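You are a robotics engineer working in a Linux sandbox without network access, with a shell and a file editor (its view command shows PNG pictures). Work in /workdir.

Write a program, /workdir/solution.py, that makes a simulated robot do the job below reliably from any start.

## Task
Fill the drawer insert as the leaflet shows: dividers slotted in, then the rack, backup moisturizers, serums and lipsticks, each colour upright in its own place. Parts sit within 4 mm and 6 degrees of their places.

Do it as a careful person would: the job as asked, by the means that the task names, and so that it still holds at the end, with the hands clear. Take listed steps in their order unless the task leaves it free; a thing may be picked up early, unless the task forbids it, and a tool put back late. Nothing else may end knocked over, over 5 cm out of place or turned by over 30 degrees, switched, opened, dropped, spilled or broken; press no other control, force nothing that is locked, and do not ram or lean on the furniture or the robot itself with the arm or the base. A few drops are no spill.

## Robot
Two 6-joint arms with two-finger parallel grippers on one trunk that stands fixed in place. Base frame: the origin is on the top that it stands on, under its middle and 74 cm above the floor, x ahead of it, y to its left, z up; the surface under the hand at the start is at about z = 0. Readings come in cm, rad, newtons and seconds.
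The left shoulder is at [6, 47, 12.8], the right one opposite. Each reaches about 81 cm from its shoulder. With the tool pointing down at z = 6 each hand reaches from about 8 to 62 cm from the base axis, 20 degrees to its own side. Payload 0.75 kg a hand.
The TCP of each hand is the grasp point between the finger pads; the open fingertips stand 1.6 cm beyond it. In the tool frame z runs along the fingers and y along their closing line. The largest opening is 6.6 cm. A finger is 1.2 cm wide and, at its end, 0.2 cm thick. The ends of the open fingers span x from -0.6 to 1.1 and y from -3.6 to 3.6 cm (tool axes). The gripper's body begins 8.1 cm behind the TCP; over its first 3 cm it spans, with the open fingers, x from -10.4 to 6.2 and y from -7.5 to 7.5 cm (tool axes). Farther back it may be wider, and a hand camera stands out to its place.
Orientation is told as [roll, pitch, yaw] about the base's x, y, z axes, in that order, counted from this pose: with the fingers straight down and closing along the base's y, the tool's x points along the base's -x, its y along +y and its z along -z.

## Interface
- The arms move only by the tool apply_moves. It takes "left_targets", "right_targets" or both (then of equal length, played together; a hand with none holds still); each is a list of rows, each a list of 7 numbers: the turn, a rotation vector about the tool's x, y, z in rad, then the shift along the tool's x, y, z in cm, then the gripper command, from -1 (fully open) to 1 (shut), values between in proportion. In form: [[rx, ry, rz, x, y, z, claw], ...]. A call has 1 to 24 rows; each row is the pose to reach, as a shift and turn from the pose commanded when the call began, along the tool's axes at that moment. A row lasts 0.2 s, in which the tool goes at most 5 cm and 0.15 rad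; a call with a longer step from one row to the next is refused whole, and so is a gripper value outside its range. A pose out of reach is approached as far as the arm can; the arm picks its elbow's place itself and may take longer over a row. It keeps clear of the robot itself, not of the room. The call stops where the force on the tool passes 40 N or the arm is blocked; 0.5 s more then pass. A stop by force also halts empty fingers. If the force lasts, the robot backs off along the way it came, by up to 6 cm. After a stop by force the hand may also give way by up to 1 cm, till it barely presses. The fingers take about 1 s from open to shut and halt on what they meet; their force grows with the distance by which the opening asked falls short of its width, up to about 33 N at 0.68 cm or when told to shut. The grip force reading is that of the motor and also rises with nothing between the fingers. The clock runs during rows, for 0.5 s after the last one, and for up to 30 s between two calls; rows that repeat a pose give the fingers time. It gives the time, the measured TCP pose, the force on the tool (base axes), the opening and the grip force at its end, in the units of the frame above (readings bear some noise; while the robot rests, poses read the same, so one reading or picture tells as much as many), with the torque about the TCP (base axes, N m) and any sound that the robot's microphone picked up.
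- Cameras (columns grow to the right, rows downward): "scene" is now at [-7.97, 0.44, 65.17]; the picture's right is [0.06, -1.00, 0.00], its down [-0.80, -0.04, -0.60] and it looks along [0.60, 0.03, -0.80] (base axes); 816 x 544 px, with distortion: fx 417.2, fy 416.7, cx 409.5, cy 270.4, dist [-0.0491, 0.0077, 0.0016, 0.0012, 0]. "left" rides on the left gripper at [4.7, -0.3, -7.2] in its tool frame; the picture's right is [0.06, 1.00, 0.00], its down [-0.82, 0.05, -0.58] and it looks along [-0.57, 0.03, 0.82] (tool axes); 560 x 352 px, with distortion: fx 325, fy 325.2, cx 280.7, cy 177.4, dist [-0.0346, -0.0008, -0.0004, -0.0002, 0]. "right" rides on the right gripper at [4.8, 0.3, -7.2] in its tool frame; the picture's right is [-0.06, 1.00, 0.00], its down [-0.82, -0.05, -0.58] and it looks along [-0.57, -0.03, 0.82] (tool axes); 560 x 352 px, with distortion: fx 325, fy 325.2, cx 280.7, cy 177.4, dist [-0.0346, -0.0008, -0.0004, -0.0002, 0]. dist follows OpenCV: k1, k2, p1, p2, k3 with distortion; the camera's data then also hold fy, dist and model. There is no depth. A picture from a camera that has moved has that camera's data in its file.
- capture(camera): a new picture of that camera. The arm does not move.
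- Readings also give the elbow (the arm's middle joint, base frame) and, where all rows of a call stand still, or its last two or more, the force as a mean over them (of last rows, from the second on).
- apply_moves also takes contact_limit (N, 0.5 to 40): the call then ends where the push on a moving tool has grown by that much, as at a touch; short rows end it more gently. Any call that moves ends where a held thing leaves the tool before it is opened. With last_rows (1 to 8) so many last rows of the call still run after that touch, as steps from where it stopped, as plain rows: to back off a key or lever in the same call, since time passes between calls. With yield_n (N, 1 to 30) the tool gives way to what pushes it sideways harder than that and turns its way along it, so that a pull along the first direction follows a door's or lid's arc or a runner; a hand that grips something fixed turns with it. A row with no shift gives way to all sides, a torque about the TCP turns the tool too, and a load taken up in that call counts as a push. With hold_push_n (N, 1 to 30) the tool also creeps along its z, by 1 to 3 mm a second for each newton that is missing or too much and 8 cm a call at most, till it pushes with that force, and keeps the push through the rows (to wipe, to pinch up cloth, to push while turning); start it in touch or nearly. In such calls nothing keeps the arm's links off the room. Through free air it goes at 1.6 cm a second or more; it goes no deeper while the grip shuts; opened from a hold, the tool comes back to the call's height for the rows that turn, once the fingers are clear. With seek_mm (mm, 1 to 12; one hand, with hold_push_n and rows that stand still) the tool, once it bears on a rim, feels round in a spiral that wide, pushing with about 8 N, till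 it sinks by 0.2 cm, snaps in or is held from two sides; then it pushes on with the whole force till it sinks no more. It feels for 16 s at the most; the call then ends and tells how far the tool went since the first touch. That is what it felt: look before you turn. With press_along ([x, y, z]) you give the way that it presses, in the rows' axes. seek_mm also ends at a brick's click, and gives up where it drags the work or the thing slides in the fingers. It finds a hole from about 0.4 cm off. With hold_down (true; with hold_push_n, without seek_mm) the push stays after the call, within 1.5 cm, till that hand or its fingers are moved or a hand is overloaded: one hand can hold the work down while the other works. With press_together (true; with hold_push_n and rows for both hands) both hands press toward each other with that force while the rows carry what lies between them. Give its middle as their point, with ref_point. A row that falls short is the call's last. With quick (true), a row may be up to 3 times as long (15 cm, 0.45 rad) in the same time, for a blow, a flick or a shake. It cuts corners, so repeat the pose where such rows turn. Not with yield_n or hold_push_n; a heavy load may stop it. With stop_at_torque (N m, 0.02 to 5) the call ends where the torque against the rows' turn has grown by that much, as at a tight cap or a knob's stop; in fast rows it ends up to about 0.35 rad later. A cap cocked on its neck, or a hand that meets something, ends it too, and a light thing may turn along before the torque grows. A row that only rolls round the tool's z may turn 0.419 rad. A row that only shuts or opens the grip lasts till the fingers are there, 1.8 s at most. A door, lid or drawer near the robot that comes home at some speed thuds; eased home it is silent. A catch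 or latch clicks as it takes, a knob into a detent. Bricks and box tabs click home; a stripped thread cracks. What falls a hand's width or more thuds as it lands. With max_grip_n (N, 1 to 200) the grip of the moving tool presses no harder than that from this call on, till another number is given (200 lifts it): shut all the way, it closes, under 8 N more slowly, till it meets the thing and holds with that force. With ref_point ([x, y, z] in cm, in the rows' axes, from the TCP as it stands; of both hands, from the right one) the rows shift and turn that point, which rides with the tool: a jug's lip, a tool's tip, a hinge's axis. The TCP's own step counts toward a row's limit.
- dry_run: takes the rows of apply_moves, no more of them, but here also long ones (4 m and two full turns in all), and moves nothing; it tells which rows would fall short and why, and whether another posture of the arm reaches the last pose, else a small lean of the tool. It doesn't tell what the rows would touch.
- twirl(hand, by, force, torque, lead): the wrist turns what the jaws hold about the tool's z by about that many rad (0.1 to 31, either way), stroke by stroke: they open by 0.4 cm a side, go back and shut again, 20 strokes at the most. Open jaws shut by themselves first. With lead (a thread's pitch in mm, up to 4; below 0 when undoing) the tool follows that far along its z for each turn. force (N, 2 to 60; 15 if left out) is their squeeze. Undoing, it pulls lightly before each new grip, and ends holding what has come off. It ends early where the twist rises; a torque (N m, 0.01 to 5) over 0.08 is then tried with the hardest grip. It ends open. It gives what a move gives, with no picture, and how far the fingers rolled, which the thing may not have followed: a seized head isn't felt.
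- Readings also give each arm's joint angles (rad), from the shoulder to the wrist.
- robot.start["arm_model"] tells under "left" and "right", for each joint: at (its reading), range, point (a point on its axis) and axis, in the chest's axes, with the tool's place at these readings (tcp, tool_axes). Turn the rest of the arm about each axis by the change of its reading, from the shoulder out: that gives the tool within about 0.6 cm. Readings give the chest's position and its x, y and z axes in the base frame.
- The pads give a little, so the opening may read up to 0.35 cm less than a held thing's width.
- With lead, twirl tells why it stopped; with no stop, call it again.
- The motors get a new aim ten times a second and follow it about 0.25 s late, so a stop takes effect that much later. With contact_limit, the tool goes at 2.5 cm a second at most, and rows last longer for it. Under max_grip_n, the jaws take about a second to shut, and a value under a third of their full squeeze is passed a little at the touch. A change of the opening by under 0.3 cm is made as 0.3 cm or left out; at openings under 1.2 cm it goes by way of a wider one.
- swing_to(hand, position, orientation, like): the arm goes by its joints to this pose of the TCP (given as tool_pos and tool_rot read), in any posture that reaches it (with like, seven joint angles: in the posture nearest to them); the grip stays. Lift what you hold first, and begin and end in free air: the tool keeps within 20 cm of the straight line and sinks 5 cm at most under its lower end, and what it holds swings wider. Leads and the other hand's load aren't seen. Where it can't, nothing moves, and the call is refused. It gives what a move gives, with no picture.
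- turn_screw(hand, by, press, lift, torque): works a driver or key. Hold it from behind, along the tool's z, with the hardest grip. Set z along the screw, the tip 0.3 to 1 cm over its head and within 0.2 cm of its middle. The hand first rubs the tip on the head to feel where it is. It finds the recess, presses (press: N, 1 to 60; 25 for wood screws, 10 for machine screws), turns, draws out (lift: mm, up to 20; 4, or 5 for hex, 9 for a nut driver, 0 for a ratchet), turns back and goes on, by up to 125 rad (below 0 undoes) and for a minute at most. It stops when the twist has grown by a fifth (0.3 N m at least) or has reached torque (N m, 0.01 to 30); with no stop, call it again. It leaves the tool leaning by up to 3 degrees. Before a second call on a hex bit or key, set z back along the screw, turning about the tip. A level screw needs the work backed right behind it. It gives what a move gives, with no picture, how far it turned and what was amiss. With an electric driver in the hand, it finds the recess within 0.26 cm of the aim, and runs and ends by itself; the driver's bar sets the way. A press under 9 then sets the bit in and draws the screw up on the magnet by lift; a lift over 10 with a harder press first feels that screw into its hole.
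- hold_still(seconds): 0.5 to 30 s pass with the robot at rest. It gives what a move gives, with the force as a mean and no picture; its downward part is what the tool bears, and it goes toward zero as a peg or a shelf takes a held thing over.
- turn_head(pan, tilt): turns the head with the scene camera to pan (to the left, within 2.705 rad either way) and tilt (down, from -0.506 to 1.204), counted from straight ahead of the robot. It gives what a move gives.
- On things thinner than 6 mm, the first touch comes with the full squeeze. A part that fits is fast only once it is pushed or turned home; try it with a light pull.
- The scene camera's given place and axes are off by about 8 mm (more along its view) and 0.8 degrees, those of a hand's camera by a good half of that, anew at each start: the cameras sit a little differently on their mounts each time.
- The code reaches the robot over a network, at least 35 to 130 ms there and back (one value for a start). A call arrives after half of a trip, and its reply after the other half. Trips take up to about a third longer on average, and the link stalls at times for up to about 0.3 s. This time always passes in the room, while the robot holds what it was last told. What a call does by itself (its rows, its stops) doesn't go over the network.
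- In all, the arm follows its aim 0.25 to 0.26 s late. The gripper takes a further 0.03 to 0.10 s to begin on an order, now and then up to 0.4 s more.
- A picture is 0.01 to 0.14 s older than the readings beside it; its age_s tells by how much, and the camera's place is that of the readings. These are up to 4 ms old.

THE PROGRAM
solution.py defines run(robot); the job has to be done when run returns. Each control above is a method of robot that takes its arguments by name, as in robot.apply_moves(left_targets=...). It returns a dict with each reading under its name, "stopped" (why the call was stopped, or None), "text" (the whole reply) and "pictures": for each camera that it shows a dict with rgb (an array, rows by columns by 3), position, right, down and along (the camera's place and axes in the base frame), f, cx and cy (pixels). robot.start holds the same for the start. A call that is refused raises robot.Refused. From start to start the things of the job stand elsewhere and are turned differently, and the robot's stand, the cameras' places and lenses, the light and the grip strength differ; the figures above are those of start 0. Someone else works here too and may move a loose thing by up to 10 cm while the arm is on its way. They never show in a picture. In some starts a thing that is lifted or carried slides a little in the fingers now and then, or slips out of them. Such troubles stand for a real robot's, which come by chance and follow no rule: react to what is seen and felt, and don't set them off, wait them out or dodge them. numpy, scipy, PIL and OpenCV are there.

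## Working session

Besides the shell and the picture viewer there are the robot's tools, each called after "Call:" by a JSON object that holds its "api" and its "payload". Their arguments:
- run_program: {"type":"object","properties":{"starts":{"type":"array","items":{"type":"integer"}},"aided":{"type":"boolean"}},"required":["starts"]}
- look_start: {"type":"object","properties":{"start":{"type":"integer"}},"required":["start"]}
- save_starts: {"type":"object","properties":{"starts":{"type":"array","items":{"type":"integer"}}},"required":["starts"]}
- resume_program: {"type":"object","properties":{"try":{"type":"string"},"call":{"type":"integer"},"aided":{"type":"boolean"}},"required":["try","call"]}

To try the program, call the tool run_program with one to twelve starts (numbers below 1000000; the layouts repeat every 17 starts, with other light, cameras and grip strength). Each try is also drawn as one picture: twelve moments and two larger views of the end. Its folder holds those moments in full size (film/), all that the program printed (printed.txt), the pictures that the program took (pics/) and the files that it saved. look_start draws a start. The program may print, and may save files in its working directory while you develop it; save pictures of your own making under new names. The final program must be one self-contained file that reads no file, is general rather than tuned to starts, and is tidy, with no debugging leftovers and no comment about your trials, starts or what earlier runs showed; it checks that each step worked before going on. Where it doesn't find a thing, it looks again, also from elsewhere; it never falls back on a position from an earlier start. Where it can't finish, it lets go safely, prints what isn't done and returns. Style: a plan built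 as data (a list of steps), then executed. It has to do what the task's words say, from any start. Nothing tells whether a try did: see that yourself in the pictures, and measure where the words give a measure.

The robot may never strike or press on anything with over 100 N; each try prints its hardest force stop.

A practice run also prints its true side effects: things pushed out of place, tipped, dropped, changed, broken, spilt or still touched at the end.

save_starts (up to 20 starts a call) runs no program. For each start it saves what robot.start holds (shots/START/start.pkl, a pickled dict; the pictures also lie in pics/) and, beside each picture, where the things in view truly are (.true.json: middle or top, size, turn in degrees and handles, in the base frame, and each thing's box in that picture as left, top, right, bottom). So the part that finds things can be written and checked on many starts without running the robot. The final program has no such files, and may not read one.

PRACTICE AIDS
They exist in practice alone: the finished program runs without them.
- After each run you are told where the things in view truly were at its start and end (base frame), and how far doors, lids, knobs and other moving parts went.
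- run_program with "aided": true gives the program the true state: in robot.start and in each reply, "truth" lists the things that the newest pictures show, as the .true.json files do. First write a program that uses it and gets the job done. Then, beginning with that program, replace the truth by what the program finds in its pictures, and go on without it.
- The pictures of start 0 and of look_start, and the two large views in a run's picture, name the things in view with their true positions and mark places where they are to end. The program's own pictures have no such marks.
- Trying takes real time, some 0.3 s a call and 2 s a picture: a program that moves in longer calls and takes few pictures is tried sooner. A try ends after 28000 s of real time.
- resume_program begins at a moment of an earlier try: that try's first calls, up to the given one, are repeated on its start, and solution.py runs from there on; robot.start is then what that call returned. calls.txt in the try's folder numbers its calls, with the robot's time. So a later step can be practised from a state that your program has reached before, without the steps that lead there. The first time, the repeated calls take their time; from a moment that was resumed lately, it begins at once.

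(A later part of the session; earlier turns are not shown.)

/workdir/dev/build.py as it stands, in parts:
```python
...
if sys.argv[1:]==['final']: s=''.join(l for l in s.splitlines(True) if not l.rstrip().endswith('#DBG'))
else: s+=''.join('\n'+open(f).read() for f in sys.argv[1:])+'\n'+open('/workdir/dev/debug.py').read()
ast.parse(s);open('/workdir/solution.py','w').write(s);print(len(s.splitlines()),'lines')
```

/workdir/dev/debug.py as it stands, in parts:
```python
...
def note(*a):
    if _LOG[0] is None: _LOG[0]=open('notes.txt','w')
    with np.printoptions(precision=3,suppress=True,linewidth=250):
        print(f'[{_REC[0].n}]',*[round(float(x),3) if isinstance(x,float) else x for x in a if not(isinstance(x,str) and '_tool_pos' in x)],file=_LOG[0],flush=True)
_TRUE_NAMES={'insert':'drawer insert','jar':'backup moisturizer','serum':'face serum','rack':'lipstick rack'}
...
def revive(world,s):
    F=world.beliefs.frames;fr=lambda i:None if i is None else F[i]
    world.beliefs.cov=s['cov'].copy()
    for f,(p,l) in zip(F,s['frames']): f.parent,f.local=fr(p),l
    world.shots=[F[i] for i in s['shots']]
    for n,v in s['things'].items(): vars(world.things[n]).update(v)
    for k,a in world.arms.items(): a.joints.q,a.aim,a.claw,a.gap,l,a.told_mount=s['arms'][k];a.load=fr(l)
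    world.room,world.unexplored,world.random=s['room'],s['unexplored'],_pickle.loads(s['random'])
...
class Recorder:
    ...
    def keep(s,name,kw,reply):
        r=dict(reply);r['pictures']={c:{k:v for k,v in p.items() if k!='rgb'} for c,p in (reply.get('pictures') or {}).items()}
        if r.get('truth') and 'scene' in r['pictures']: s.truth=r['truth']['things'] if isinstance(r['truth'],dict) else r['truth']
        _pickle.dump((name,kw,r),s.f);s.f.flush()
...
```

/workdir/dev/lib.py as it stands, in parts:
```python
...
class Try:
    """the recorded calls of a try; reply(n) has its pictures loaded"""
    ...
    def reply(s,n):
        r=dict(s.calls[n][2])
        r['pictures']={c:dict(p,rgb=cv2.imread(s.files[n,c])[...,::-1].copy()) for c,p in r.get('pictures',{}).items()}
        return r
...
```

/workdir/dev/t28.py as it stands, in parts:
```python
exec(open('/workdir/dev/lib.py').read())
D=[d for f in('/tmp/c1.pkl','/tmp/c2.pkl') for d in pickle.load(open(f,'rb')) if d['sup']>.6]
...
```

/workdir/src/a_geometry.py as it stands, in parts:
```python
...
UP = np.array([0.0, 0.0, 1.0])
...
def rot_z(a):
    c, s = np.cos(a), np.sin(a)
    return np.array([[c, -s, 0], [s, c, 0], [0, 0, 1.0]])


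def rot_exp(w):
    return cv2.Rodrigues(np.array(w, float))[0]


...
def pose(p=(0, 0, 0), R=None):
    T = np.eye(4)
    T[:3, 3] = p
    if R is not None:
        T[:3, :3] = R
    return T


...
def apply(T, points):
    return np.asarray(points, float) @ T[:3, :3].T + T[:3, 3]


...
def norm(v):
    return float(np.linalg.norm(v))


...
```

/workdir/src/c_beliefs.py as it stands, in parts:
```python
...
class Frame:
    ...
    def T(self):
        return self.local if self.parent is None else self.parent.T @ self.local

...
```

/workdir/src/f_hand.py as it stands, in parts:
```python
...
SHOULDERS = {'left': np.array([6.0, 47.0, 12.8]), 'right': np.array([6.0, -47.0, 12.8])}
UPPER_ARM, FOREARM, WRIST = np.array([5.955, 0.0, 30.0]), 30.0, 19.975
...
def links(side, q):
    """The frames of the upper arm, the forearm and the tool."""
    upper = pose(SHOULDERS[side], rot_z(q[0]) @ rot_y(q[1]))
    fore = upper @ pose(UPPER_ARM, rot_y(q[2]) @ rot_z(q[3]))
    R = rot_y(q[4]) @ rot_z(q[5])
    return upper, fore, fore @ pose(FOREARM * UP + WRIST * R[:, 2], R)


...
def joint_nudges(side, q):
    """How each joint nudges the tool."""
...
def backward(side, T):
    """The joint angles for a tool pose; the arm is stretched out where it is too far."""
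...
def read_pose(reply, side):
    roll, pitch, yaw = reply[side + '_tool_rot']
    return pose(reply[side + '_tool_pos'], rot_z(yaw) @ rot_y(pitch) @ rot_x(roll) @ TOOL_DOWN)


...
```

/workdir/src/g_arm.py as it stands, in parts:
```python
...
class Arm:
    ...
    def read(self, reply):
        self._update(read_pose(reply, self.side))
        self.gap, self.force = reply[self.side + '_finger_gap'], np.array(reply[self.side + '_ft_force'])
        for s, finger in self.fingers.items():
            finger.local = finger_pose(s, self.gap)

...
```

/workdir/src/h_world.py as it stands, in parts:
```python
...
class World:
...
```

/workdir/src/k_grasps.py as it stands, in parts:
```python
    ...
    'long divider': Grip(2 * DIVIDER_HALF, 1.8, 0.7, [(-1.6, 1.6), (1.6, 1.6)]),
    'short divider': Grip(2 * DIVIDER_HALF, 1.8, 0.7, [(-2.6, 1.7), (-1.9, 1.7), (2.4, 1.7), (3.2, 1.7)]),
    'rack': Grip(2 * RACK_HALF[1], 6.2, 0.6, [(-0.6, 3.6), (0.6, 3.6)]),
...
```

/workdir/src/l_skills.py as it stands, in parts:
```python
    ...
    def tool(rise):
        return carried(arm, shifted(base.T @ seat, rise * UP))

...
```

```bash
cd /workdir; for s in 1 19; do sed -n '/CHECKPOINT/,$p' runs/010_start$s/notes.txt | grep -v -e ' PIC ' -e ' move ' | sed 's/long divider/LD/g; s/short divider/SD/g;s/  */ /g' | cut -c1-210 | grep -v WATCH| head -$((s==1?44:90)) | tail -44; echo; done
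```

```text
[45] CHECKPOINT LD 2 cpu 42.407
[45] MOVE 4.643 left [-1.06 0. 2.45] [ 0. 0. -1.]
[48] REPORT hover LD 2 belief-truth [-0. 0.02 0.04] true [25.2, 5.4, 2.3] -90.0 0 insert [39.7, 5.4, 2.8] -90.0
[50] SETTLE [0.284 0.22 ]
[51] SETTLE [0.149 0.212]
[52] SETTLE [0.122 0.145]
[53] SETTLE [0.038 0.014]
[54] GRIPPED LD 2 0.3 [-0.109 -0.058 -0.02 -0. -0.002 0.003] [ 0.043 0.077 -0.01 0.002 -0.001 -0.001]
[55] REPORT lifted LD 2
[60] REPORT above LD 2 off seat [0.12 0.07 3.98] [-0.2 -0.3 0.3] sd [0.03 0.02 0.02] belief-truth [ 0.09 -0.03 -0.01] true [42.5, 5.5, 7.1] -90.0 0 insert [39.7, 5.4, 2.8] -90.0
[60] SETTLE [0.216 0.721]
[61] SETTLE [0.176 0.043]
[62] SETTLE [0.055 0.087]
[65] REPORT entry LD 2 off seat [0.07 0.16 3.4 ] [ 0.1 0.2 -0. ] sd [0.02 0.01 0.02] belief-truth [ 0.04 -0.04 0. ] true [42.5, 5.6, 6.5] -90.0 1 insert [39.7, 5.4, 2.8] -90.0
[65] SETTLE [0.179 0.132]
[66] SETTLE [0.175 0.102]
[67] SETTLE [0.077 0.267]
[68] SETTLE [0.124 0.29 ]
[69] SETTLE [0.105 0.218]
[73] REPORT entry LD 2 off seat [0.08 0.12 3.24] [ 0. 0.2 -0.1] sd [0.02 0.01 0.02] belief-truth [ 0.05 -0.07 0.05] true [42.5, 5.6, 6.3] -90.0 1 insert [39.7, 5.4, 2.8] -90.0
[73] SETTLE [0.167 0.067]
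[74] SETTLE [0.054 0.112]
[75] DOWN 2.4 [-0.067 0.039 -0.145 0.001 -0.003 -0.001] [ 7.2 -8.1 4.5]
[78] REPORT down LD 2 off seat [0.02 0.32 2.14] [ 3.1 -0.1 0.1] sd [0.02 0.02 0.02] belief-truth [-0.01 -0.05 0.05] true [42.5, 5.7, 5.2] -90.0 3 insert [39.7, 5.4, 2.8] -90.0
[79] DOWN 1.7 [-0.02 0.015 0.112 0.004 -0.003 0.003] [ 14.3 -14.5 1.2]
[82] REPORT down LD 2 off seat [0.04 0.21 1.76] [ 4.9 -0. 0.1] sd [0.02 0.02 0.03] belief-truth [ 0. -0.1 0.07] true [42.5, 5.6, 4.8] -90.0 5 insert [39.7, 5.4, 2.8] -90.0
[83] DOWN 0.8 [-0.086 -0.249 0.288 -0.011 -0.007 -0.001] [ 13.3 -15.8 -0.9]
[86] REPORT down LD 2 off seat [-0.03 -0.03 1. ] [ 3.2 -0.4 0.1] sd [0.02 0.02 0.03] belief-truth [-0.08 -0.1 0.12] true [42.5, 5.4, 4.0] -90.0 3 insert [39.7, 5.4, 2.8] -90.0
[87] DOWN 0.0 [-0.161 -0.22 0.232 -0.005 -0.003 0. ] [ 11.4 -13.1 -0.9]
[90] REPORT down LD 2 off seat [-0.08 -0.02 0.23] [0. 0.1 0.2] sd [0.02 0.03 0.03] belief-truth [-0.01 -0.12 0.15] true [42.4, 5.5, 3.2] -90.0 0 insert [39.7, 5.4, 2.8] -90.0
[95] REPORT left LD 2 off seat [0. 0.05 0.09] [0. 0.4 0.2] sd [0.02 0.03 0.02] belief-truth [0.08 0.06 0.01] true [42.4, 5.5, 3.2] -90.0 0 insert [39.7, 5.5, 2.8] -90.0
[95] CHECKPOINT LD 1 cpu 49.051
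[95] MOVE 4.57 left [2.14 0. 2.45] [ 0. 0. -1.]
[99] REPORT hover LD 1 belief-truth [-0.01 0.06 -0.01] true [21.8, 5.4, 2.3] -90.0 0 insert [39.7, 5.5, 2.8] -90.0
[101] SETTLE [0.139 0.241]
[102] SETTLE [0.132 0.054]
[103] SETTLE [0.046 0.04 ]
[104] GRIPPED LD 1 0.3 [-0.141 -0.059 -0. 0.007 0.005 -0.002] [ 0.051 0.106 -0.027 -0.001 -0.005 -0.001]
[105] REPORT lifted LD 1
[109] REPORT above LD 1 off seat [ 0.05 -0.01 4.14] [-0.3 0.7 -0. ] sd [0.03 0.04 0.04] belief-truth [0.06 0.11 0.01] true [36.5, 5.4, 7.2] -90.0 0 insert [39.7, 5.5, 2.8] -90.0
[109] SETTLE [0.091 0.922]
[110] SETTLE [0.167 0.085]
[111] SETTLE [0.122 0.226]
[112] SETTLE [0.061 0.192]

[72] SETTLE [0.204 0.025]
[73] SETTLE [0.1 0.007]
[74] SETTLE [0.118 0.178]
[76] DOWN 2.4 [-0.063 -0.119 0.246 -0.005 -0.003 0.001] [-3.8 4. 3.4]
[79] REPORT down LD 2 off seat [ 0.1 -0.18 2.63] [-0.5 -0.1 0.3] sd [0.03 0.05 0.05] belief-truth [-0.03 -0.03 0.03] true [41.9, 5.1, 5.7] -90.0 1 insert [39.0, 5.2, 2.8] -90.0
[80] DOWN 1.7 [-0.066 -0.056 0.352 -0.001 0.003 0.003] [-2.7 2.9 5.2]
[83] REPORT down LD 2 off seat [ 0.08 -0.12 2.13] [-2.1 0.2 0.3] sd [0.03 0.05 0.05] belief-truth [ 0.05 -0.03 0.03] true [41.8, 5.2, 5.2] -90.0 2 insert [39.0, 5.2, 2.8] -90.0
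[84] DOWN 0.8 [ 0.024 -0.102 0.541 -0.006 0.005 0.001] [-1.4 1. 4.8]
[87] REPORT down LD 2 off seat [ 0.07 -0.17 1.46] [-4.6 0.2 0.3] sd [0.03 0.05 0.06] belief-truth [-0.06 0.07 -0.04] true [42.0, 5.1, 4.6] -90.0 5 insert [39.1, 5.2, 2.8] -90.0
[88] DOWN 0.0 [ 0.041 -0.133 1.224 -0.004 -0.002 0.003] [-17.7 19.8 10.6]
[91] REPORT down LD 2 off seat [ 0.09 -0.19 1.37] [-4.8 -0.2 0.2] sd [0.03 0.05 0.06] belief-truth [-0.05 0.05 -0.03] true [42.1, 5.0, 4.5] -90.0 5 insert [39.2, 5.1, 2.8] -90.0
[96] REPORT left LD 2 off seat [ 0.05 -0.23 0.97] [-3.6 -1.1 0.2] sd [0.02 0.05 0.07] belief-truth [-0.11 -0.12 0.86] true [42.1, 5.1, 3.2] -90.0 0 insert [39.2, 5.1, 2.8] -90.0
[96] CHECKPOINT LD 1 cpu 47.591
[96] MOVE 4.55 left [2.14 0. 2.45] [ 0. 0. -1.]
[99] REPORT hover LD 1 belief-truth [-0.05 -0.11 0.02] true [21.1, 5.2, 2.3] -90.0 0 insert [39.2, 5.1, 2.8] -90.0
[101] SETTLE [0.096 0.192]
[102] SETTLE [0.06 0.107]
[103] GRIPPED LD 1 0.32 [-0.181 -0.03 -0.08 -0.001 0.004 0.002] [ 0.012 0.137 0.002 -0.002 0.004 0.002]
[104] REPORT lifted LD 1
[108] REPORT above LD 1 off seat [0.41 0.04 4.06] [-0. 1.1 0.7] sd [0.02 0.05 0.05] belief-truth [ 0.13 0.15 -0.02] true [36.3, 5.0, 7.2] -90.0 1 insert [39.2, 5.1, 2.8] -90.0
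[108] SETTLE [0.649 0.771]
[109] SETTLE [0.411 0.387]
[110] SETTLE [0.194 0.28 ]
[111] SETTLE [0.151 0.285]
[112] SETTLE [0.157 0.243]
[116] REPORT entry LD 1 off seat [ 0.16 -0.14 3.57] [-0.4 -0.1 0.1] sd [0.02 0.04 0.04] belief-truth [ 0.15 0.17 -0.01] true [36.0, 4.8, 6.7] -90.0 1 insert [39.2, 5.1, 2.8] -90.0
[116] SETTLE [0.241 0.361]
[117] SETTLE [0.083 0.051]
[120] REPORT entry LD 1 off seat [ 0.18 -0.04 3.26] [-0.1 -0.3 0. ] sd [0.02 0.03 0.03] belief-truth [ 0.07 0.07 -0.02] true [36.1, 5.0, 6.4] -90.0 1 insert [39.2, 5.1, 2.8] -90.0
[120] SETTLE [0.207 0.08 ]
[121] SETTLE [0.242 0.097]
[122] SETTLE [0.255 0.374]
[123] SETTLE [0.2 0.144]
[124] SETTLE [0.184 0.406]
[126] DOWN 2.4 [ 0.003 -0.008 0.181 -0.004 0. 0.001] [ 2. -3.5 6.1]
[129] REPORT down LD 1 off seat [ 0.16 -0.09 2.57] [-0.7 0. 0.2] sd [0.02 0.04 0.05] belief-truth [ 0.05 0.13 -0.01] true [36.1, 4.9, 5.7] -90.0 1 insert [39.2, 5.1, 2.8] -90.0
[130] DOWN 1.7 [ 0.041 0.001 -0.04 -0.001 0.004 0.001] [-3.8 6.9 4.1]
[133] REPORT down LD 1 off seat [ 0.17 -0.16 1.55] [-4.8 0.2 0.2] sd [0.02 0.04 0.05] belief-truth [ 0.07 0.07 -0.03] true [36.1, 5.0, 4.7] -90.0 5 insert [39.2, 5.1, 2.8] -90.0
[134] DOWN 0.8 [ 0.151 -0.252 0.845 -0.02 -0.011 0.001] [-8.8 15.1 4.8]
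[137] REPORT down LD 1 off seat [ 0.27 -0.51 1.49] [-5.6 -0.4 0.1] sd [0.02 0.04 0.05] belief-truth [0.06 0.02 0.02] true [36.2, 4.7, 4.6] -90.0 6 insert [39.2, 5.1, 2.8] -90.0
[138] DOWN 0.0 [ 0.2 -0.377 1.654 -0.029 -0.02 -0.001] [-9.5 15. 13.5]
[141] REPORT down LD 1 off seat [ 0.37 -0.56 1.54] [-5.4 -0.9 -0.3] sd [0.02 0.04 0.04] belief-truth [0.05 0.07 0.06] true [36.3, 4.6, 4.6] -91.0 6 insert [39.2, 5.1, 2.8] -90.0
[146] REPORT left LD 1 off seat [ 0.36 -0.57 1.58] [-5.8 0.3 -0.7] sd [0.02 0.03 0.05] belief-truth [ 0.06 -0.02 0.09] true [36.3, 4.6, 4.6] -91.0 6 insert [39.2, 5.0, 2.8] -90.0
[146] CHECKPOINT end cpu 55.074
```

View /workdir/runs/010_start19/film.png

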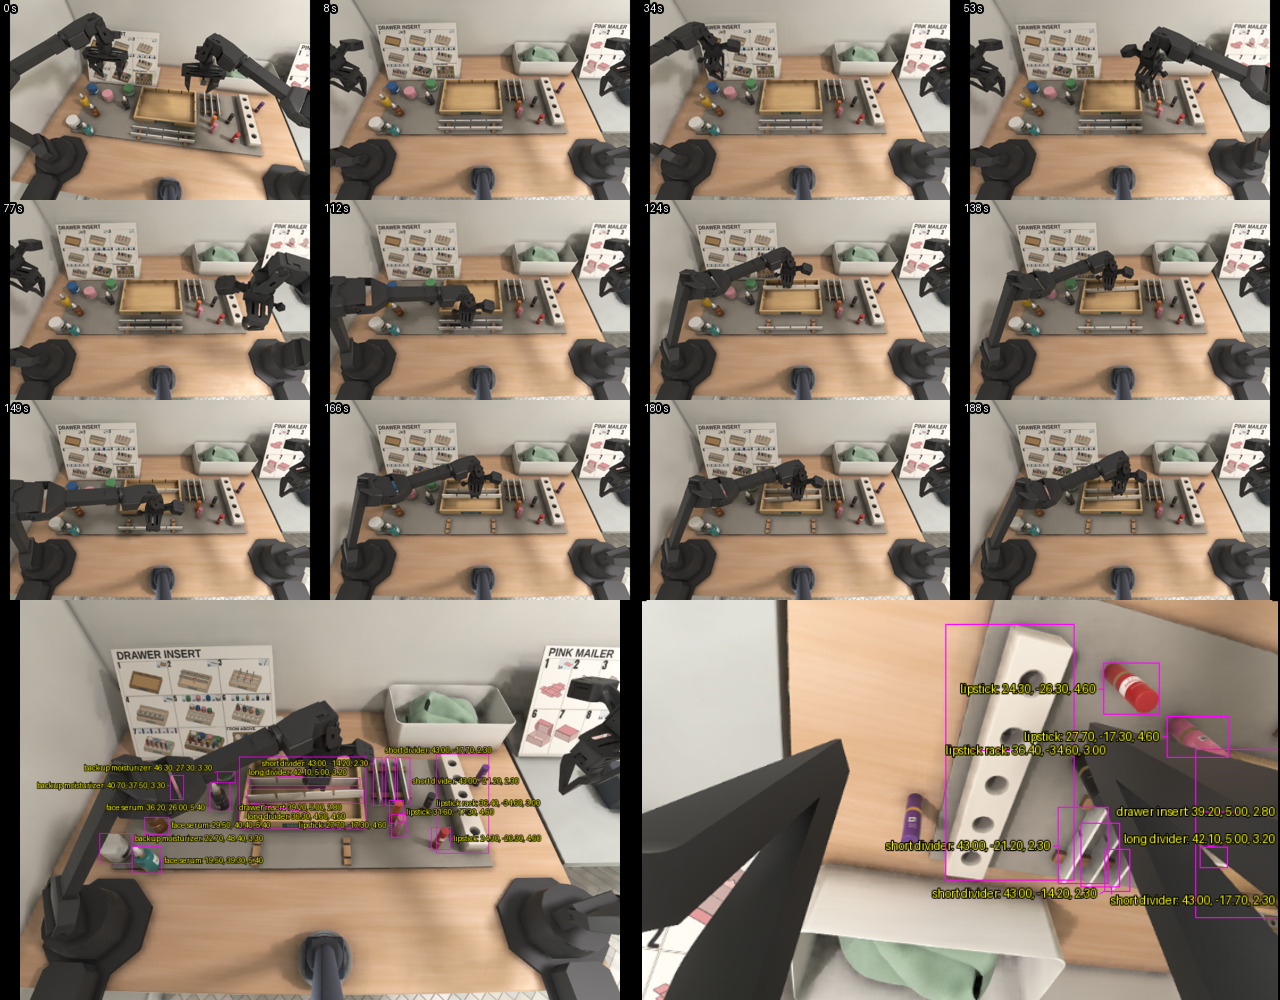

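```bash
cd /workdir; cat > dev/rerun.py <<'E'
"""rerun(run, n) -> world as at checkpoint n, with a robot that replays the try from there"""
exec(open('/workdir/dev/lib.py').read())
run=None;exec(open('/workdir/dev/debug.py').read())
QUIET=[False]
def note(*a):
    if not QUIET[0] and a[0] not in('move','PIC'):
        print(f'[{_REC[0].n}]',*[round(float(x),3) if isinstance(x,float) else x for x in a if not(isinstance(x,str) and '_tool_pos' in x)])
class End(BaseException): pass
class Player:
    class Refused(Exception): pass
    def __init__(s,run,n,until=10**6): s.t=Try(run);s.n=n;s.start=s.t.reply(0);s.f=None;s.truth=[];s.until=until
    def __getattr__(s,name):
        def call(**kw):
            s.n+=1
            if s.n>=len(s.t.calls) or s.n>s.until: raise End('end')
            nm,k,_=s.t.calls[s.n]
            if nm!=name or k.get('camera')!=kw.get('camera') or set(k)!=set(kw): raise End(f'call {s.n} was {nm} {list(k)}, now {name} {list(kw)}')
            r=s.t.reply(s.n)
            if r.get('truth') and 'scene' in r['pictures']: s.truth=r['truth']['things'] if isinstance(r['truth'],dict) else r['truth']
            return r
        return call
def rerun(run,n=0,until=10**6):
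    _REC[0]=p=Player(run,n,until);W=World(p)
    if n: revive(W,pickle.load(open(f'/workdir/runs/{run}/ck_{n}.pkl','rb')))
    return W
E
grep ' move ' runs/010_start19/notes.txt | sed -n '/^\[10[0-9]\]/,$p' | sed 's/  */ /g' | cut -c1-170 | head -24
python3 - <<'E'
import pickle,numpy as np
np.set_printoptions(precision=3,suppress=True,linewidth=200)
f=open('/workdir/runs/010_start19/replies.pkl','rb');C=[]
try:
    while 1:C.append(pickle.load(f))
except EOFError: pass
for n in range(108,127):
    nm,kw,r=C[n]
    if nm=='apply_moves': print(n,len(kw['left_targets']),np.array(kw['left_targets'][-1]),r['left_tool_pos'],r['left_tool_rot'],r['time'])
E
```

```text
[100] move left 2 [-1.242 0.403 1.488 -0.017 1.217 0.304] [-1.24 0.416 1.49 -0.012 1.215 0.305] 1.77 [ 3.7 -13. -3.4] None
[101] move left 2 [-1.238 0.461 1.526 -0.018 1.143 0.296] [-1.239 0.447 1.526 -0.012 1.143 0.299] 1.77 [ 0.1 -1. 4.9] None
[102] move left 3 [-1.237 0.492 1.554 -0.018 1.084 0.298] [-1.238 0.482 1.55 -0.014 1.086 0.299] 1.77 [ 0.4 -0.8 4.7] None
[103] move left 2 [-1.237 0.489 1.556 -0.017 1.083 0.298] [-1.24 0.483 1.552 -0.018 1.084 0.297] 0.32 [-2. 3.1 4.4] None
[104] move left 5 [-1.242 0.407 1.481 -0.019 1.211 0.298] [-1.241 0.432 1.485 -0.019 1.211 0.298] 0.32 [ 1.1 -1.8 -9. ] None
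[105] move left 12 [-0.963 0.671 1.066 -0.026 1.391 0.586] [-0.96 0.673 1.037 -0.033 1.41 0.583] 0.32 [ 2.3 -0.5 4.4] None
[109] move left 1 [-0.976 0.649 1.091 -0.015 1.358 0.576] [-0.978 0.669 1.09 -0.018 1.355 0.581] 0.32 [ 13.7 -19.2 -1.1] None
[110] move left 1 [-0.968 0.649 1.077 -0.017 1.367 0.576] [-0.971 0.668 1.07 -0.017 1.374 0.575] 0.32 [-0.2 -0.1 -5.9] None
[111] move left 1 [-0.975 0.649 1.091 -0.02 1.359 0.582] [-0.973 0.665 1.093 -0.019 1.357 0.579] 0.32 [ 12.2 -18. -0.4] None
[112] move left 1 [-0.97 0.662 1.077 -0.016 1.367 0.579] [-0.973 0.664 1.094 -0.018 1.356 0.581] 0.32 [-2.1 2.9 -4.4] None
[113] move left 1 [-0.97 0.667 1.077 -0.017 1.367 0.576] [-0.973 0.666 1.074 -0.019 1.369 0.579] 0.32 [-7.2 11.4 -2.6] None
[117] move left 1 [-0.976 0.655 1.087 -0.014 1.362 0.578] [-0.973 0.664 1.087 -0.017 1.361 0.578] 0.32 [ 9.6 -14.7 0.3] None
[121] move left 1 [-0.975 0.653 1.085 -0.021 1.37 0.579] [-0.972 0.665 1.084 -0.019 1.371 0.579] 0.32 [-2. 5.1 -4.5] None
[122] move left 1 [-0.97 0.674 1.072 -0.016 1.362 0.581] [-0.97 0.667 1.071 -0.019 1.365 0.581] 0.32 [-9.9 13.6 0.1] None
[123] move left 1 [-0.975 0.668 1.086 -0.016 1.37 0.577] [-0.971 0.669 1.074 -0.012 1.368 0.579] 0.32 [0.1 0. 1.5] None
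[124] move left 1 [-0.973 0.662 1.086 -0.021 1.364 0.58 ] [-0.971 0.668 1.092 -0.018 1.358 0.579] 0.32 [ 9.6 -11.7 1. ] None
[125] move left 1 [-0.973 0.667 1.072 -0.017 1.371 0.581] [-0.972 0.668 1.07 -0.016 1.372 0.577] 0.32 [-7.9 12.1 -4.2] None
[126] move left 4 [-0.971 0.681 1.103 -0.021 1.338 0.582] [-0.971 0.672 1.097 -0.021 1.342 0.58 ] 0.32 [ 2. -3.5 6.1] None
[130] move left 4 [-0.977 0.693 1.107 -0.011 1.33 0.575] [-0.97 0.69 1.097 -0.019 1.336 0.58 ] 0.32 [-3.8 6.9 4.1] None
[134] move left 7 [-0.994 0.762 1.002 0.032 1.428 0.554] [-0.989 0.742 1.005 0.027 1.419 0.557] 0.32 [-8.8 15.1 4.8] None
[138] move left 8 [-1.009 0.831 0.91 0.073 1.515 0.537] [-1.007 0.8 0.906 0.071 1.513 0.54 ] 0.32 [-9.5 15. 13.5] None
[142] move left 2 [-1.009 0.831 0.91 0.073 1.515 0.537] [-1.008 0.799 0.9 0.076 1.521 0.54 ] 1.83 [-8. 12.1 -1.2] None
[143] move left 5 [-1.009 0.768 0.768 0.077 1.663 0.556] [-1.008 0.789 0.78 0.073 1.659 0.553] 1.83 [ 3. -3. -7.] None
109 1 [-0.032 -0.016  0.012 -0.322 -0.504 -0.287  1.   ] [35.48, 2.59, 7.05] [0.0, -0.033, -1.555] 162.5
110 1 [-0.003 -0.007 -0.013  0.145  0.635 -0.687  1.   ] [35.89, 2.73, 7.69] [0.002, -0.033, -1.543] 163.4
111 1 [ 0.007  0.003  0.014 -0.007 -0.537  0.596  1.   ] [35.64, 2.82, 7.17] [-0.001, -0.032, -1.548] 164.2
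112 1 [-0.     0.007 -0.007  0.025  0.4    0.132  1.   ] [35.65, 2.81, 7.2] [0.0, -0.033, -1.55] 165.1
113 1 [ 0.002  0.003 -0.005 -0.013  0.062  0.072  1.   ] [35.79, 2.64, 7.69] [0.002, -0.037, -1.548] 165.9
117 1 [-0.005 -0.002  0.008  0.007 -0.308 -0.119  1.   ] [35.72, 2.79, 7.38] [0.002, -0.033, -1.548] 167.8
121 1 [ 0.008  0.    -0.001  0.016 -0.063 -0.216  1.   ] [35.63, 2.88, 7.44] [-0.004, -0.028, -1.548] 169.6
122 1 [-0.007 -0.001 -0.002 -0.217  0.607  0.754  1.   ] [35.98, 2.59, 7.7] [0.005, -0.042, -1.548] 170.4
123 1 [ 0.011  0.019  0.001  0.374 -0.59   0.261  1.   ] [35.98, 2.74, 7.57] [0.007, -0.033, -1.548] 171.4
124 1 [ 0.002 -0.013  0.001 -0.135 -0.041 -0.237  1.   ] [35.74, 2.89, 7.06] [-0.002, -0.03, -1.546] 172.2
125 1 [-0.006 -0.002  0.003 -0.245  0.202 -0.421  1.   ] [35.89, 2.66, 7.71] [0.004, -0.035, -1.546] 173.1
126 4 [ 0.013  0.011 -0.001  0.368 -0.16   1.91   1.   ] [35.81, 2.74, 6.72] [0.0, -0.037, -1.546] 174.5
```

```bash
cd /workdir; cat > dev/t31.py <<'E'
exec(open('/workdir/dev/lib.py').read())
def series(run,side):
    t=Try(run);cmd=read_pose(t.calls[0][2],side);out=[]
    for n,(nm,kw,r) in enumerate(t.calls):
        if nm!='apply_moves' or 'refused' in r: continue
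        rows=kw.get(side+'_targets')
        if rows is not None: cmd=cmd@pose(rows[-1][3:6],rot_exp(rows[-1][:3]))
        q=backward(side,read_pose(r,side));W=np.r_[np.array(r[side+'_ft_force'])/100,r[side+'_moment']]
        if r['stopped']: cmd=read_pose(r,side)
        out.append((n,0 if rows is None else len(rows),backward(side,cmd),q,-joint_nudges(side,q).T@W,r[side+'_finger_gap']))
    return out
if __name__=='__main__':
  np.set_printoptions(precision=2,linewidth=200)
  S=series(sys.argv[1],sys.argv[2])
  for n,k,a,q,tau,g in S[int(sys.argv[3]):int(sys.argv[4])]: print(n,k,np.round(1000*(a-q)).astype(int),tau)
E
export OMP_NUM_THREADS=1; python3 dev/t31.py 010_start19 left 0 80 | sed 's/  */ /g'
```

```text
1 7 [ 0 -5 2 6 12 4] [ 0.15 0.2 2.51 0.26 1.67 -0.01]
2 0 [ 0 -5 0 6 11 3] [ 0.12 -0.13 2.03 0.2 1.59 -0.02]
7 10 [ 2 15 -21 -5 5 3] [ 0.35 -0.62 -3.22 0.24 -2.25 -0.03]
9 2 [ 2 11 -14 -2 4 3] [ 0.02 -0.62 -3.46 -0.06 -2.01 -0.02]
11 2 [ 2 10 -14 -2 4 2] [-0.03 -0.5 -2.95 0.08 -1.45 0.04]
13 2 [ 2 7 -11 0 2 2] [-0.23 -0.49 -1.53 -0.22 -0.8 0. ]
15 9 [-1 3 -6 -4 -4 -3] [-0.3 -0.25 -2.62 -0. -2.1 -0.01]
17 14 [ 2 -9 2 -2 -2 3] [ 0.04 0.16 3.61 0.32 1.96 -0.04]
19 4 [-3 4 -8 12 5 -5] [ 0.43 -0.61 -3.51 0.32 -1.75 0.03]
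21 15 [ -7 -5 2 3 7 -13] [-0.15 -0.05 3.23 0.12 2.21 0.02]
23 14 [ 4 -4 -2 -8 3 10] [-0.08 -0.23 2.85 0.09 1.4 0. ]
25 10 [-6 1 6 7 2 -8] [0.05 0.27 2.78 0.11 1.75 0. ]
26 0 [ -9 4 3 7 2 -10] [ 0.01 0.23 2.34 0.05 1.4 -0.03]
28 0 [ -9 4 3 7 1 -10] [-0.08 0.18 1.72 -0.04 1.07 -0.03]
30 0 [-10 4 2 7 1 -11] [ 0.14 -0.19 1.46 0.17 1.27 -0.02]
32 0 [-10 5 1 7 1 -11] [-0.1 -0.36 1.07 -0.05 1.14 -0.02]
34 0 [-7 6 0 5 -1 -8] [ 0.12 -0.26 0.86 0.16 0.85 -0.01]
36 0 [-7 6 0 5 -1 -8] [-0.1 -0.26 0.66 -0.1 0.69 -0.04]
38 0 [-8 7 -1 5 -1 -8] [-0.03 -0. 0.65 -0.03 0.49 -0.02]
40 0 [-8 7 -1 5 -1 -8] [ 0.09 -0.34 0.37 0.11 0.55 -0.01]
42 0 [-8 7 -1 5 -1 -8] [-0.06 0. 0.59 -0.08 0.39 -0.02]
44 0 [-8 7 -1 5 -1 -8] [ 0.02 -0.04 0.55 0.05 0.41 0.01]
46 16 [ 9 5 -8 -11 -6 14] [ 0.16 -0.17 -2.34 0.04 -1.92 0.01]
49 2 [ 9 5 -8 -12 -2 13] [-0.15 0.29 -1.31 0.01 -1.27 0.01]
50 2 [ 10 9 0 -15 -6 16] [ 0.32 2.03 1.47 0.09 -0.11 0.01]
51 1 [-2 -6 -5 -5 -2 7] [ 0.17 -2.28 -3.35 -0.05 -1.15 -0. ]
52 1 [ 0 1 8 -5 -3 5] [-0.38 0.71 1.74 0. 1.05 0.04]
53 3 [ 3 8 11 -10 -16 8] [ 0.11 1.94 1.48 -0.01 -0.02 -0.01]
54 2 [ 4 7 9 -9 -13 9] [ 0.04 2.62 1.28 -0.09 -0.34 -0.02]
55 5 [ 2 -23 -4 -7 -1 0] [ 0.19 -3.21 -1.39 0.1 0.7 0.01]
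56 13 [ -5 -5 25 -1 -18 -2] [ 0.03 2.12 1.5 0.1 0.14 -0.01]
60 1 [ -4 -37 25 -2 -18 1] [0.06 0.26 5.24 0.17 4.56 0.01]
61 1 [ 2 -29 13 -5 -7 6] [-0.09 -0.56 3.26 -0.07 3.32 -0. ]
65 1 [-5 -7 2 -1 -5 1] [-0.18 -2.59 -4.14 -0.21 -2.32 -0.04]
66 1 [ 1 -1 9 -4 -12 1] [ 0.17 -1.99 -5.04 0.12 -3.46 0.01]
67 1 [ 3 -2 20 -9 -11 1] [ 0.17 1.23 0.08 -0.05 -0.47 -0.03]
71 1 [ 0 -25 20 -4 -14 4] [-0.26 -0.84 0.84 -0.19 1.4 0.01]
72 1 [ 0 -13 15 -3 -12 2] [0.07 0.06 1.1 0.13 1.04 0.04]
73 1 [ -4 -14 15 -2 -13 -2] [-0.65 -1.51 -2.35 -0.15 -1.2 0. ]
74 1 [ 3 -7 9 -3 -12 3] [ 0.54 -2.57 -5.02 0.19 -3.17 0.01]
75 1 [ 3 -11 4 -3 -1 5] [0.35 1.95 4.27 0.18 2.7 0.06]
76 2 [ 2 4 4 -3 -4 5] [ 0.1 1.15 -0.7 0.11 -1.43 0.04]
80 4 [ -1 1 18 2 -18 9] [-0.06 2.44 0.44 0.28 -0.88 0.14]
84 5 [ -6 1 11 7 -14 -3] [ 0.17 2.22 0.73 0.31 -0.6 0.04]
88 7 [ -3 6 23 1 -29 1] [ 0.11 4.04 -3. 0.3 -5.13 0.05]
92 2 [ -3 5 26 1 -30 -1] [-0.13 -1.13 -2.05 0.08 -1.33 -0.03]
93 5 [ -1 -36 20 -2 -12 2] [ 0.27 -3.24 -1.51 0.1 0.47 0.02]
97 8 [ -2 -24 3 -14 -4 0] [-0.11 -0.25 4.18 -0.12 2.97 -0.05]
100 2 [ -2 -21 -2 -13 0 1] [ 0.33 -0.87 3.11 0.03 2.74 -0.02]
101 2 [ 2 6 0 -14 -1 -1] [ 0.17 1.98 1.32 -0.03 -0.15 -0.06]
102 3 [ 1 7 0 -15 0 1] [ 0. 1.91 1.22 -0.06 -0.16 -0.06]
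103 2 [ 3 7 -3 -10 2 3] [ 0.47 1.86 0.16 0.11 -0.54 -0.05]
104 5 [ -1 -25 -11 -11 3 1] [-0.19 -3.7 -1.57 -0.16 0.76 -0.04]
105 12 [ -1 -7 27 -6 -20 3] [-0.85 2.06 1.38 -0.37 -0. -0.01]
109 1 [ -2 -31 14 -2 -8 -4] [-0.44 0.41 5.34 -0.03 4.34 0.03]
110 1 [ 3 -33 16 -5 -14 1] [ 0.17 -2.79 -1.43 0.09 0.32 -0.05]
111 1 [ -2 -31 16 -7 -12 5] [-0.06 0.68 5.11 -0.06 4.01 0.01]
112 1 [ 3 -17 -5 -3 1 1] [ 0.03 -2.67 -2.37 0.11 -0.87 0.05]
113 1 [ 3 -13 7 -3 -7 -2] [-0.17 -1.68 -3.75 -0.12 -2.3 -0.04]
117 1 [ -2 -23 11 -2 -9 0] [0.12 0.73 4.17 0.13 3.13 0.01]
121 1 [ -1 -24 7 -6 -7 1] [-0.6 -2.27 -2.3 -0.34 -0.68 -0.04]
122 1 [ 2 -2 2 -1 -12 1] [ 0.3 -1.18 -4.54 0.17 -3.73 0.03]
123 1 [-3 -9 19 -6 -6 -1] [-0.05 1.16 0.82 0.07 0.37 0.01]
124 1 [ -2 -14 4 -9 -3 3] [-0.76 1.02 3.78 -0.32 2.64 0.01]
125 1 [ -2 -10 3 -7 -4 6] [-0.09 -2.58 -4.48 -0.15 -2.51 -0.03]
126 4 [ -1 2 12 -8 -10 6] [ 0.18 3.27 2.64 0.09 0.61 -0.02]
130 4 [ -7 -4 16 0 -12 -1] [-0.41 1.46 -1.03 0.05 -1.73 0.04]
134 7 [-5 12 3 -2 2 1] [-0.66 1.79 -2.55 0.03 -3.05 0.07]
138 8 [-4 23 11 -5 -5 0] [-0.25 6.28 -0.13 0. -3.44 0.01]
142 2 [ -3 24 17 -9 -13 0] [-0.03 -1.43 -3.54 0.03 -2.63 0. ]
143 5 [ -1 -31 -1 -3 -5 5] [-0.43 -3.25 -0.77 -0.18 1.34 0.03]
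```

```bash
cd /workdir; cat > dev/t32.py <<'E'
exec(open('/workdir/dev/lib.py').read())
def wrist(side,q): return apply(links(side,q)[1],FOREARM*UP)
def series(run,side):
    t=Try(run);cmd=read_pose(t.calls[0][2],side);out=[]
    for n,(nm,kw,r) in enumerate(t.calls):
        if nm!='apply_moves' or 'refused' in r: continue
        rows=kw.get(side+'_targets');size=-1
        if rows is not None: cmd=cmd@pose(rows[-1][3:6],rot_exp(rows[-1][:3]));size=norm(rows[-1][3:6])
        q=backward(side,read_pose(r,side));J=np.array([(wrist(side,q+1e-5*e)-wrist(side,q))/1e-5 for e in np.eye(6)[:3]])/100
        if r['stopped']: cmd=read_pose(r,side)
        out.append((n,0 if rows is None else len(rows),size,backward(side,cmd),q,-J@r[side+'_ft_force'],np.array(r[side+'_moment'])))
    return out
if __name__=='__main__':
  np.set_printoptions(precision=2,linewidth=200)
  for run in sys.argv[2:]:
    side=sys.argv[1];S=series(run,side);print(run)
    for n,k,size,a,q,tau,m in S[10:]:
        qa=q+np.r_[tau/200,0,0,0]
        d=wrist(side,qa)-wrist(side,a);d=rot_z(-q[0])@d
        if k: print(n,k,'%.1f'%size,(10*d).round(1),tau.round(1),end=' | ')
    print()
E
export OMP_NUM_THREADS=1; python3 dev/t32.py left 010_start19 010_start1 | sed 's/  */ /g; s/\[ /[/g'
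```

```text
010_start19
23 14 19.0 [-1. -0.9 -1.8] [-0. -1.6 1.5] | 25 10 19.2 [-3.1 1.1 1.7] [0.1 -1.5 1. ] | 46 16 42.0 [-0.2 -3.6 -3.1] [0.1 1.8 -0.4] | 49 2 0.0 [-0.4 -4.4 -3.3] [-0.2 1.6 -0. ] | 50 2 3.0 [-0.9 -3.7 -2.7] [0.3 2.1 1.6] | 51 1 1.5 [0.8 0.9 1.5] [0.1 -1.1 -2.2] | 52 1 1.2 [0.3 -0.6 2.4] [-0.3 -0.3 0.7] | 53 3 2.6 [0.7 -1.2 -0. ] [0.1 2. 1.5] | 54 2 0.0 [0.9 -1.9 -3.3] [0. 3. 1.6] | 55 5 5.8 [1.3 -0.4 0.3] [0.2 -3.9 -2.1] | 56 13 17.5 [2.9 2.5 -2.5] [0. 2. 1.4] | 60 1 1.0 [3.3 2.6 -1.9] [0.1 -4.3 0.7] | 61 1 0.6 [2. -1. -1.4] [-0. -3.9 -0.1] | 65 1 0.6 [1.3 2.2 0.1] [-0.3 -0.3 -1.8] | 66 1 0.8 [1.9 -0.4 0.6] [0.1 1.5 -1.6] | 67 1 0.5 [2.3 -1.2 -0.7] [0.1 1.7 0.5] | 71 1 1.2 [3.1 -0.8 -0.7] [-0.2 -2.2 -0.6] | 72 1 0.6 [1.8 0.1 0. ] [0.1 -1. 0.1] | 73 1 0.5 [2.8 0.6 -0.6] [-0.7 -0.3 -1.2] | 74 1 0.4 [2.2 -0.3 0.3] [0.5 0.6 -1.9] | 75 1 0.4 [0.9 -0.2 -5.2] [0.5 -0.8 1.6] | 76 2 1.0 [1.2 -1. -4.8] [0.1 2.6 0.7] | 80 4 0.8 [2.6 0.9 -5.1] [0. 3.3 1.3] | 84 5 0.6 [1.9 3.7 -6.1] [0.2 2.8 1.3] | 88 7 0.9 [4.8 2.9 -18.4] [0.4 9.2 2.1] | 92 2 0.0 [0.8 1.4 11.1] [-0.1 0.2 -0.7] | 93 5 7.0 [2.8 1.3 -0.6] [0.3 -3.7 -2. ] | 97 8 21.6 [1. 0.7 -4.3] [-0.1 -3.2 1.2] | 100 2 0.0 [0.1 1.7 -2.3] [0.3 -3.6 0.4] | 101 2 3.7 [-0.3 -0.5 -4.2] [0.1 2.1 1.5] | 102 3 2.3 [-0.6 -0.4 -3.5] [-0.1 2.1 1.4] | 103 2 0.0 [-0.3 -0.3 -4.2] [0.4 2.4 0.7] | 104 5 5.9 [0.4 -0.2 -1.1] [-0.2 -4.5 -2.3] | 105 12 15.3 [3.6 -1.5 -3.4] [-0.8 2.1 1.4] | 109 1 0.7 [2.2 0.1 -3.4] [-0.3 -3.9 1. ] | 110 1 0.9 [3.8 -1.4 -1.8] [0.1 -3.1 -1.7] | 111 1 0.8 [2.8 1.1 -4.7] [0. -3.3 1.1] | 112 1 0.4 [1.3 -1.5 -3.3] [0.1 -1.8 -1.5] | 113 1 0.1 [3.2 -2.4 -4.3] [-0.2 0.6 -1.5] | 117 1 0.3 [2. 1.7 -4.2] [0.2 -2.4 1. ] | 121 1 0.2 [3.1 -1.2 -3.9] [-0.6 -1.6 -1.6] | 122 1 1.0 [2.5 -0.2 -6.1] [0.3 2.6 -0.8] | 123 1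 0.7 [2.7 1.7 -1.8] [-0. 0.8 0.4] | 124 1 0.3 [0.8 -0.7 -3.9] [-0.7 -1.6 1.1] | 125 1 0.5 [2. 0.5 -1.2] [-0.2 -0.1 -2. ] | 126 4 2.0 [1.6 0.9 -5.1] [0.2 2.7 2. ] | 130 4 0.7 [3.3 2.6 -6.8] [-0.4 3.2 0.7] | 134 7 0.7 [1.4 1.5 -6.2] [-0.5 4.8 0.5] | 138 8 0.9 [2.3 2.1 -15.7] [0. 9.7 3.3] | 142 2 0.0 [-1.2 1.9 16.5] [0.2 1.2 -0.9] | 143 5 7.7 [1.4 -0.8 -1.6] [-0.5 -4.6 -2.1] | 
010_start1
23 14 18.5 [-0.7 0.8 -2.3] [0.1 -0.9 1.7] | 25 11 18.3 [-2.4 1.3 -1. ] [0.1 -1.2 1. ] | 46 16 41.2 [0.1 -1.2 -1.1] [-0.3 1.6 -1.2] | 49 2 0.0 [0.4 -1.3 -1.2] [-0.1 1.2 -0.5] | 50 2 2.8 [2.4 -1. -1.6] [0.3 1.8 1.4] | 51 1 1.3 [1. 0.2 -2.8] [-0. -2.9 1.2] | 52 3 3.1 [1.1 -0.7 -1.8] [0.4 2.1 1.4] | 53 1 0.5 [1.2 1.5 -1.8] [-0.1 2. 0.9] | 54 2 0.0 [0.9 0.1 -5.3] [-0. 2.9 1.8] | 55 5 5.9 [0.7 0.2 -0.2] [0.2 -3.8 -1.8] | 56 13 17.3 [0.8 -0.7 -5.4] [-0. 2.6 1.6] | 61 1 0.9 [-0.5 1.6 -2. ] [0. 1.5 1.1] | 62 1 0.7 [-0. -0.9 -0.5] [0.3 1.2 -1.5] | 66 1 0.4 [2. 1.5 -4. ] [0. 0.5 1.1] | 67 1 0.7 [1.2 0. -2.4] [0.4 -3.1 0.6] | 68 1 0.7 [0.8 0.4 -3.6] [-0.8 -3.7 -1.4] | 69 1 0.2 [1.4 -0.1 0. ] [-0.3 -3.7 -2.1] | 70 1 0.8 [1.7 0.7 -0.9] [0.4 -3. 0.6] | 74 1 0.2 [2.1 2.2 -2.9] [-0.1 -3. 0.3] | 75 3 2.1 [0.6 -0.1 -4.7] [0. 1. 1.8] | 79 5 0.6 [2.7 -4.2 -5.7] [-0.4 -2.1 1.5] | 83 7 1.0 [0.7 -2.1 -1.4] [0.7 -3. 1.3] | 87 5 0.9 [1.6 -2.9 -3.3] [0.6 -2.4 1.3] | 91 2 0.0 [0.8 -0.3 -3.6] [0.5 -2.6 0.6] | 92 5 5.0 [1.8 -1.1 -1.3] [-0.6 -4.1 -2. ] | 97 8 21.4 [1.6 0.2 1.2] [-0.3 -3.5 -0.1] | 100 2 0.0 [2.5 0.3 0.4] [-0.2 -2.1 -1.6] | 101 2 4.0 [1.5 -1.3 -2.5] [0.2 2.3 1.7] | 102 3 2.4 [0.4 0.6 -0.7] [-0.1 1.6 1.2] | 103 1 0.4 [-0.1 0.1 -1.8] [0.1 1.7 -1.3] | 104 2 0.0 [1.7 -1.6 -1.8] [-0.2 1.7 -1.3] | 105 5 5.6 [0.2 -0.8 -2.9] [-0.1 -3.5 -1.5] | 106 12 14.9 [0.3 -1.2 -2.9] [0.3 2. 1.3] | 110 1 1.0 [1.3 0.1 -4.5] [-0.3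 2.5 1.6] | 111 1 1.3 [1.5 -2.6 -4.8] [0.2 -2.4 1.2] | 112 1 0.4 [0.3 -1. 0. ] [0.1 -4.3 -1.2] | 113 1 0.3 [2.4 -0.3 -2.8] [-0.2 -2.2 -1.1] | 114 1 1.1 [0.9 0.5 -2.9] [0. -2. 1.] | 118 1 0.4 [0.8 -0.2 -1.3] [-0.7 1.2 -1.5] | 119 1 0.7 [-0. -1.4 -2.3] [-0. 0.9 1.1] | 120 1 0.6 [1. -0.8 -1.7] [0. 1.3 -1.4] | 121 1 0.5 [1. 0.7 -4.3] [-0.1 1.2 1.4] | 122 1 0.5 [0.6 0.8 0.9] [-0.2 0.4 -1.9] | 126 1 0.7 [-0.5 2. -0.5] [-0.2 0.8 0.9] | 127 1 0.7 [1. -2.7 -1.2] [-0.7 1.4 -1.5] | 128 1 0.6 [1.3 -1.8 -1.7] [0.2 1.4 1.2] | 129 1 0.4 [1.5 1.2 -1.4] [-0.1 -0.1 0.8] | 130 1 0.5 [1.3 0.8 -1.3] [-0.3 -1.5 -0.4] | 131 3 2.0 [1. -3.1 -2.2] [-0.3 2.2 1.4] | 135 3 0.5 [2.3 -1.7 -1.8] [0.4 2.1 1.3] | 139 4 1.1 [0.7 2.3 -1.6] [0.4 1.7 1.7] | 143 3 0.8 [0.4 -0.2 -3.5] [0.1 2.8 1.5] | 147 2 0.0 [1.2 -0.3 -1.9] [0.2 1.9 -0.6] | 148 5 5.8 [1.4 0. -0.3] [-0. -4.2 -1.9] | 
```

```bash
cd /workdir; cat > dev/t33.py <<'E'
exec(open('/workdir/dev/lib.py').read())
def calls(run):
    C=[]
    with open(f'/workdir/runs/{run}/replies.pkl','rb') as f:
        try:
            while 1: C.append(pickle.load(f))
        except Exception: pass
    return C
def moves(run):
  C=calls(run)
  for side in SHOULDERS:
    cmd=read_pose(C[0][2],side);q0=backward(side,cmd)
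    for n,(nm,kw,r) in enumerate(C):
        if nm!='apply_moves' or 'refused' in r: continue
        rows=kw.get(side+'_targets');q=backward(side,read_pose(r,side))
        if rows is not None:
            A=[backward(side,cmd)]+[backward(side,cmd@pose(w[3:6],rot_exp(w[:3]))) for w in rows]
            cmd=cmd@pose(rows[-1][3:6],rot_exp(rows[-1][:3]))
            yield side,n,np.array(A),q0,q,r
        if r['stopped']: cmd=read_pose(r,side)
        q0=q
if __name__=='__main__':
  D=[]
  for k,run in enumerate(sorted(os.path.basename(d) for p in sys.argv[1:] for d in glob.glob(f'runs/{p}*'))):
    for side,n,A,q0,q,r in moves(run):
        if r['stopped'] or r[side+'_tool_pos'][2]<6.5 or len(A)<3: continue
        last=A[-1]-A[max(0,len(A)-4)];up,fore,tool=links(side,q);S=SHOULDERS[side];u=np.array([np.cos(q[0]),np.sin(q[0]),0])
        xe,xw,xt=(fore[:3,3]-S)@u,(apply(fore,FOREARM*UP)-S)@u,(tool[:3,3]-S)@u
        D.append((k*2+(side=='left'),*(1000*(A[-1]-q)),*last,*(q-q0),xe,xw,xt,len(A)))
  D=np.array(D);print(len(D))
  for j in range(6):
    m=(np.abs(D[:,7+j])>.012)&(np.abs(D[:,13+j])>.008)&(D[:,7+j]*D[:,13+j]>0);d=D[m];s=np.sign(d[:,7+j]);xe,xw,xt=d[:,19:22].T
    g={1:(xw+.5*xe+.3*xt)/60,2:(xw+.3*xt-1.3*xe)/35,4:(xt-xw)/20}.get(j,0*s)
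    X=np.c_[np.ones(len(d)),s,g,s*g];w=np.ones(len(d))
    for it in range(5):
        c=np.linalg.lstsq(X*w[:,None],d[:,1+j]*w,rcond=None)[0];e=d[:,1+j]-X@c;w=1/np.sqrt(1+(e/(2*e.std()))**2)
    per=np.array([[e[(d[:,0]==k)].mean(),(e*s)[(d[:,0]==k)].mean()] for k in np.unique(d[:,0]) if (d[:,0]==k).sum()>6])
    print(j,len(d),'const,sign,g,sign*g',c.round(1),'sd',e.std().round(1),'per-arm sd of mean, of band',per.std(0).round(1),'g range',g.min().round(2),g.max().round(2))
E
export OMP_NUM_THREADS=1; python3 dev/t33.py 007 008 009 010
```

```text
582
0 394 const,sign,g,sign*g [ 1.5 -2.4  0.   0. ] sd 7.3 per-arm sd of mean, of band [3.9 3.2] g range 0.0 0.0
1 409 const,sign,g,sign*g [ 4.7 -4.8 -8.2 17.2] sd 4.9 per-arm sd of mean, of band [3.4 2. ] g range -0.04 1.41
2 361 const,sign,g,sign*g [-21.1  -6.7  14.9  11.4] sd 7.6 per-arm sd of mean, of band [4.2 2.4] g range 1.0 1.16
3 227 const,sign,g,sign*g [-0.9 -0.6  0.   0. ] sd 7.7 per-arm sd of mean, of band nan g range -0.0 -0.0
4 374 const,sign,g,sign*g [ 2.9  3.9 -3.   4.9] sd 5.0 per-arm sd of mean, of band [2.6 1.6] g range -0.33 0.43
5 324 const,sign,g,sign*g [1.2 2.2 0.  0. ] sd 8.9 per-arm sd of mean, of band [5.3 3.3] g range -0.0 -0.0
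numpy/_core/_methods.py:222: RuntimeWarning: Degrees of freedom <= 0 for slice
  ret = _var(a, axis=axis, dtype=dtype, out=out, ddof=ddof,
numpy/_core/_methods.py:180: RuntimeWarning: invalid value encountered in divide
  arrmean = um.true_divide(arrmean, div, out=arrmean,
numpy/_core/_methods.py:214: RuntimeWarning: invalid value encountered in scalar divide
  ret = ret.dtype.type(ret / rcount)
```

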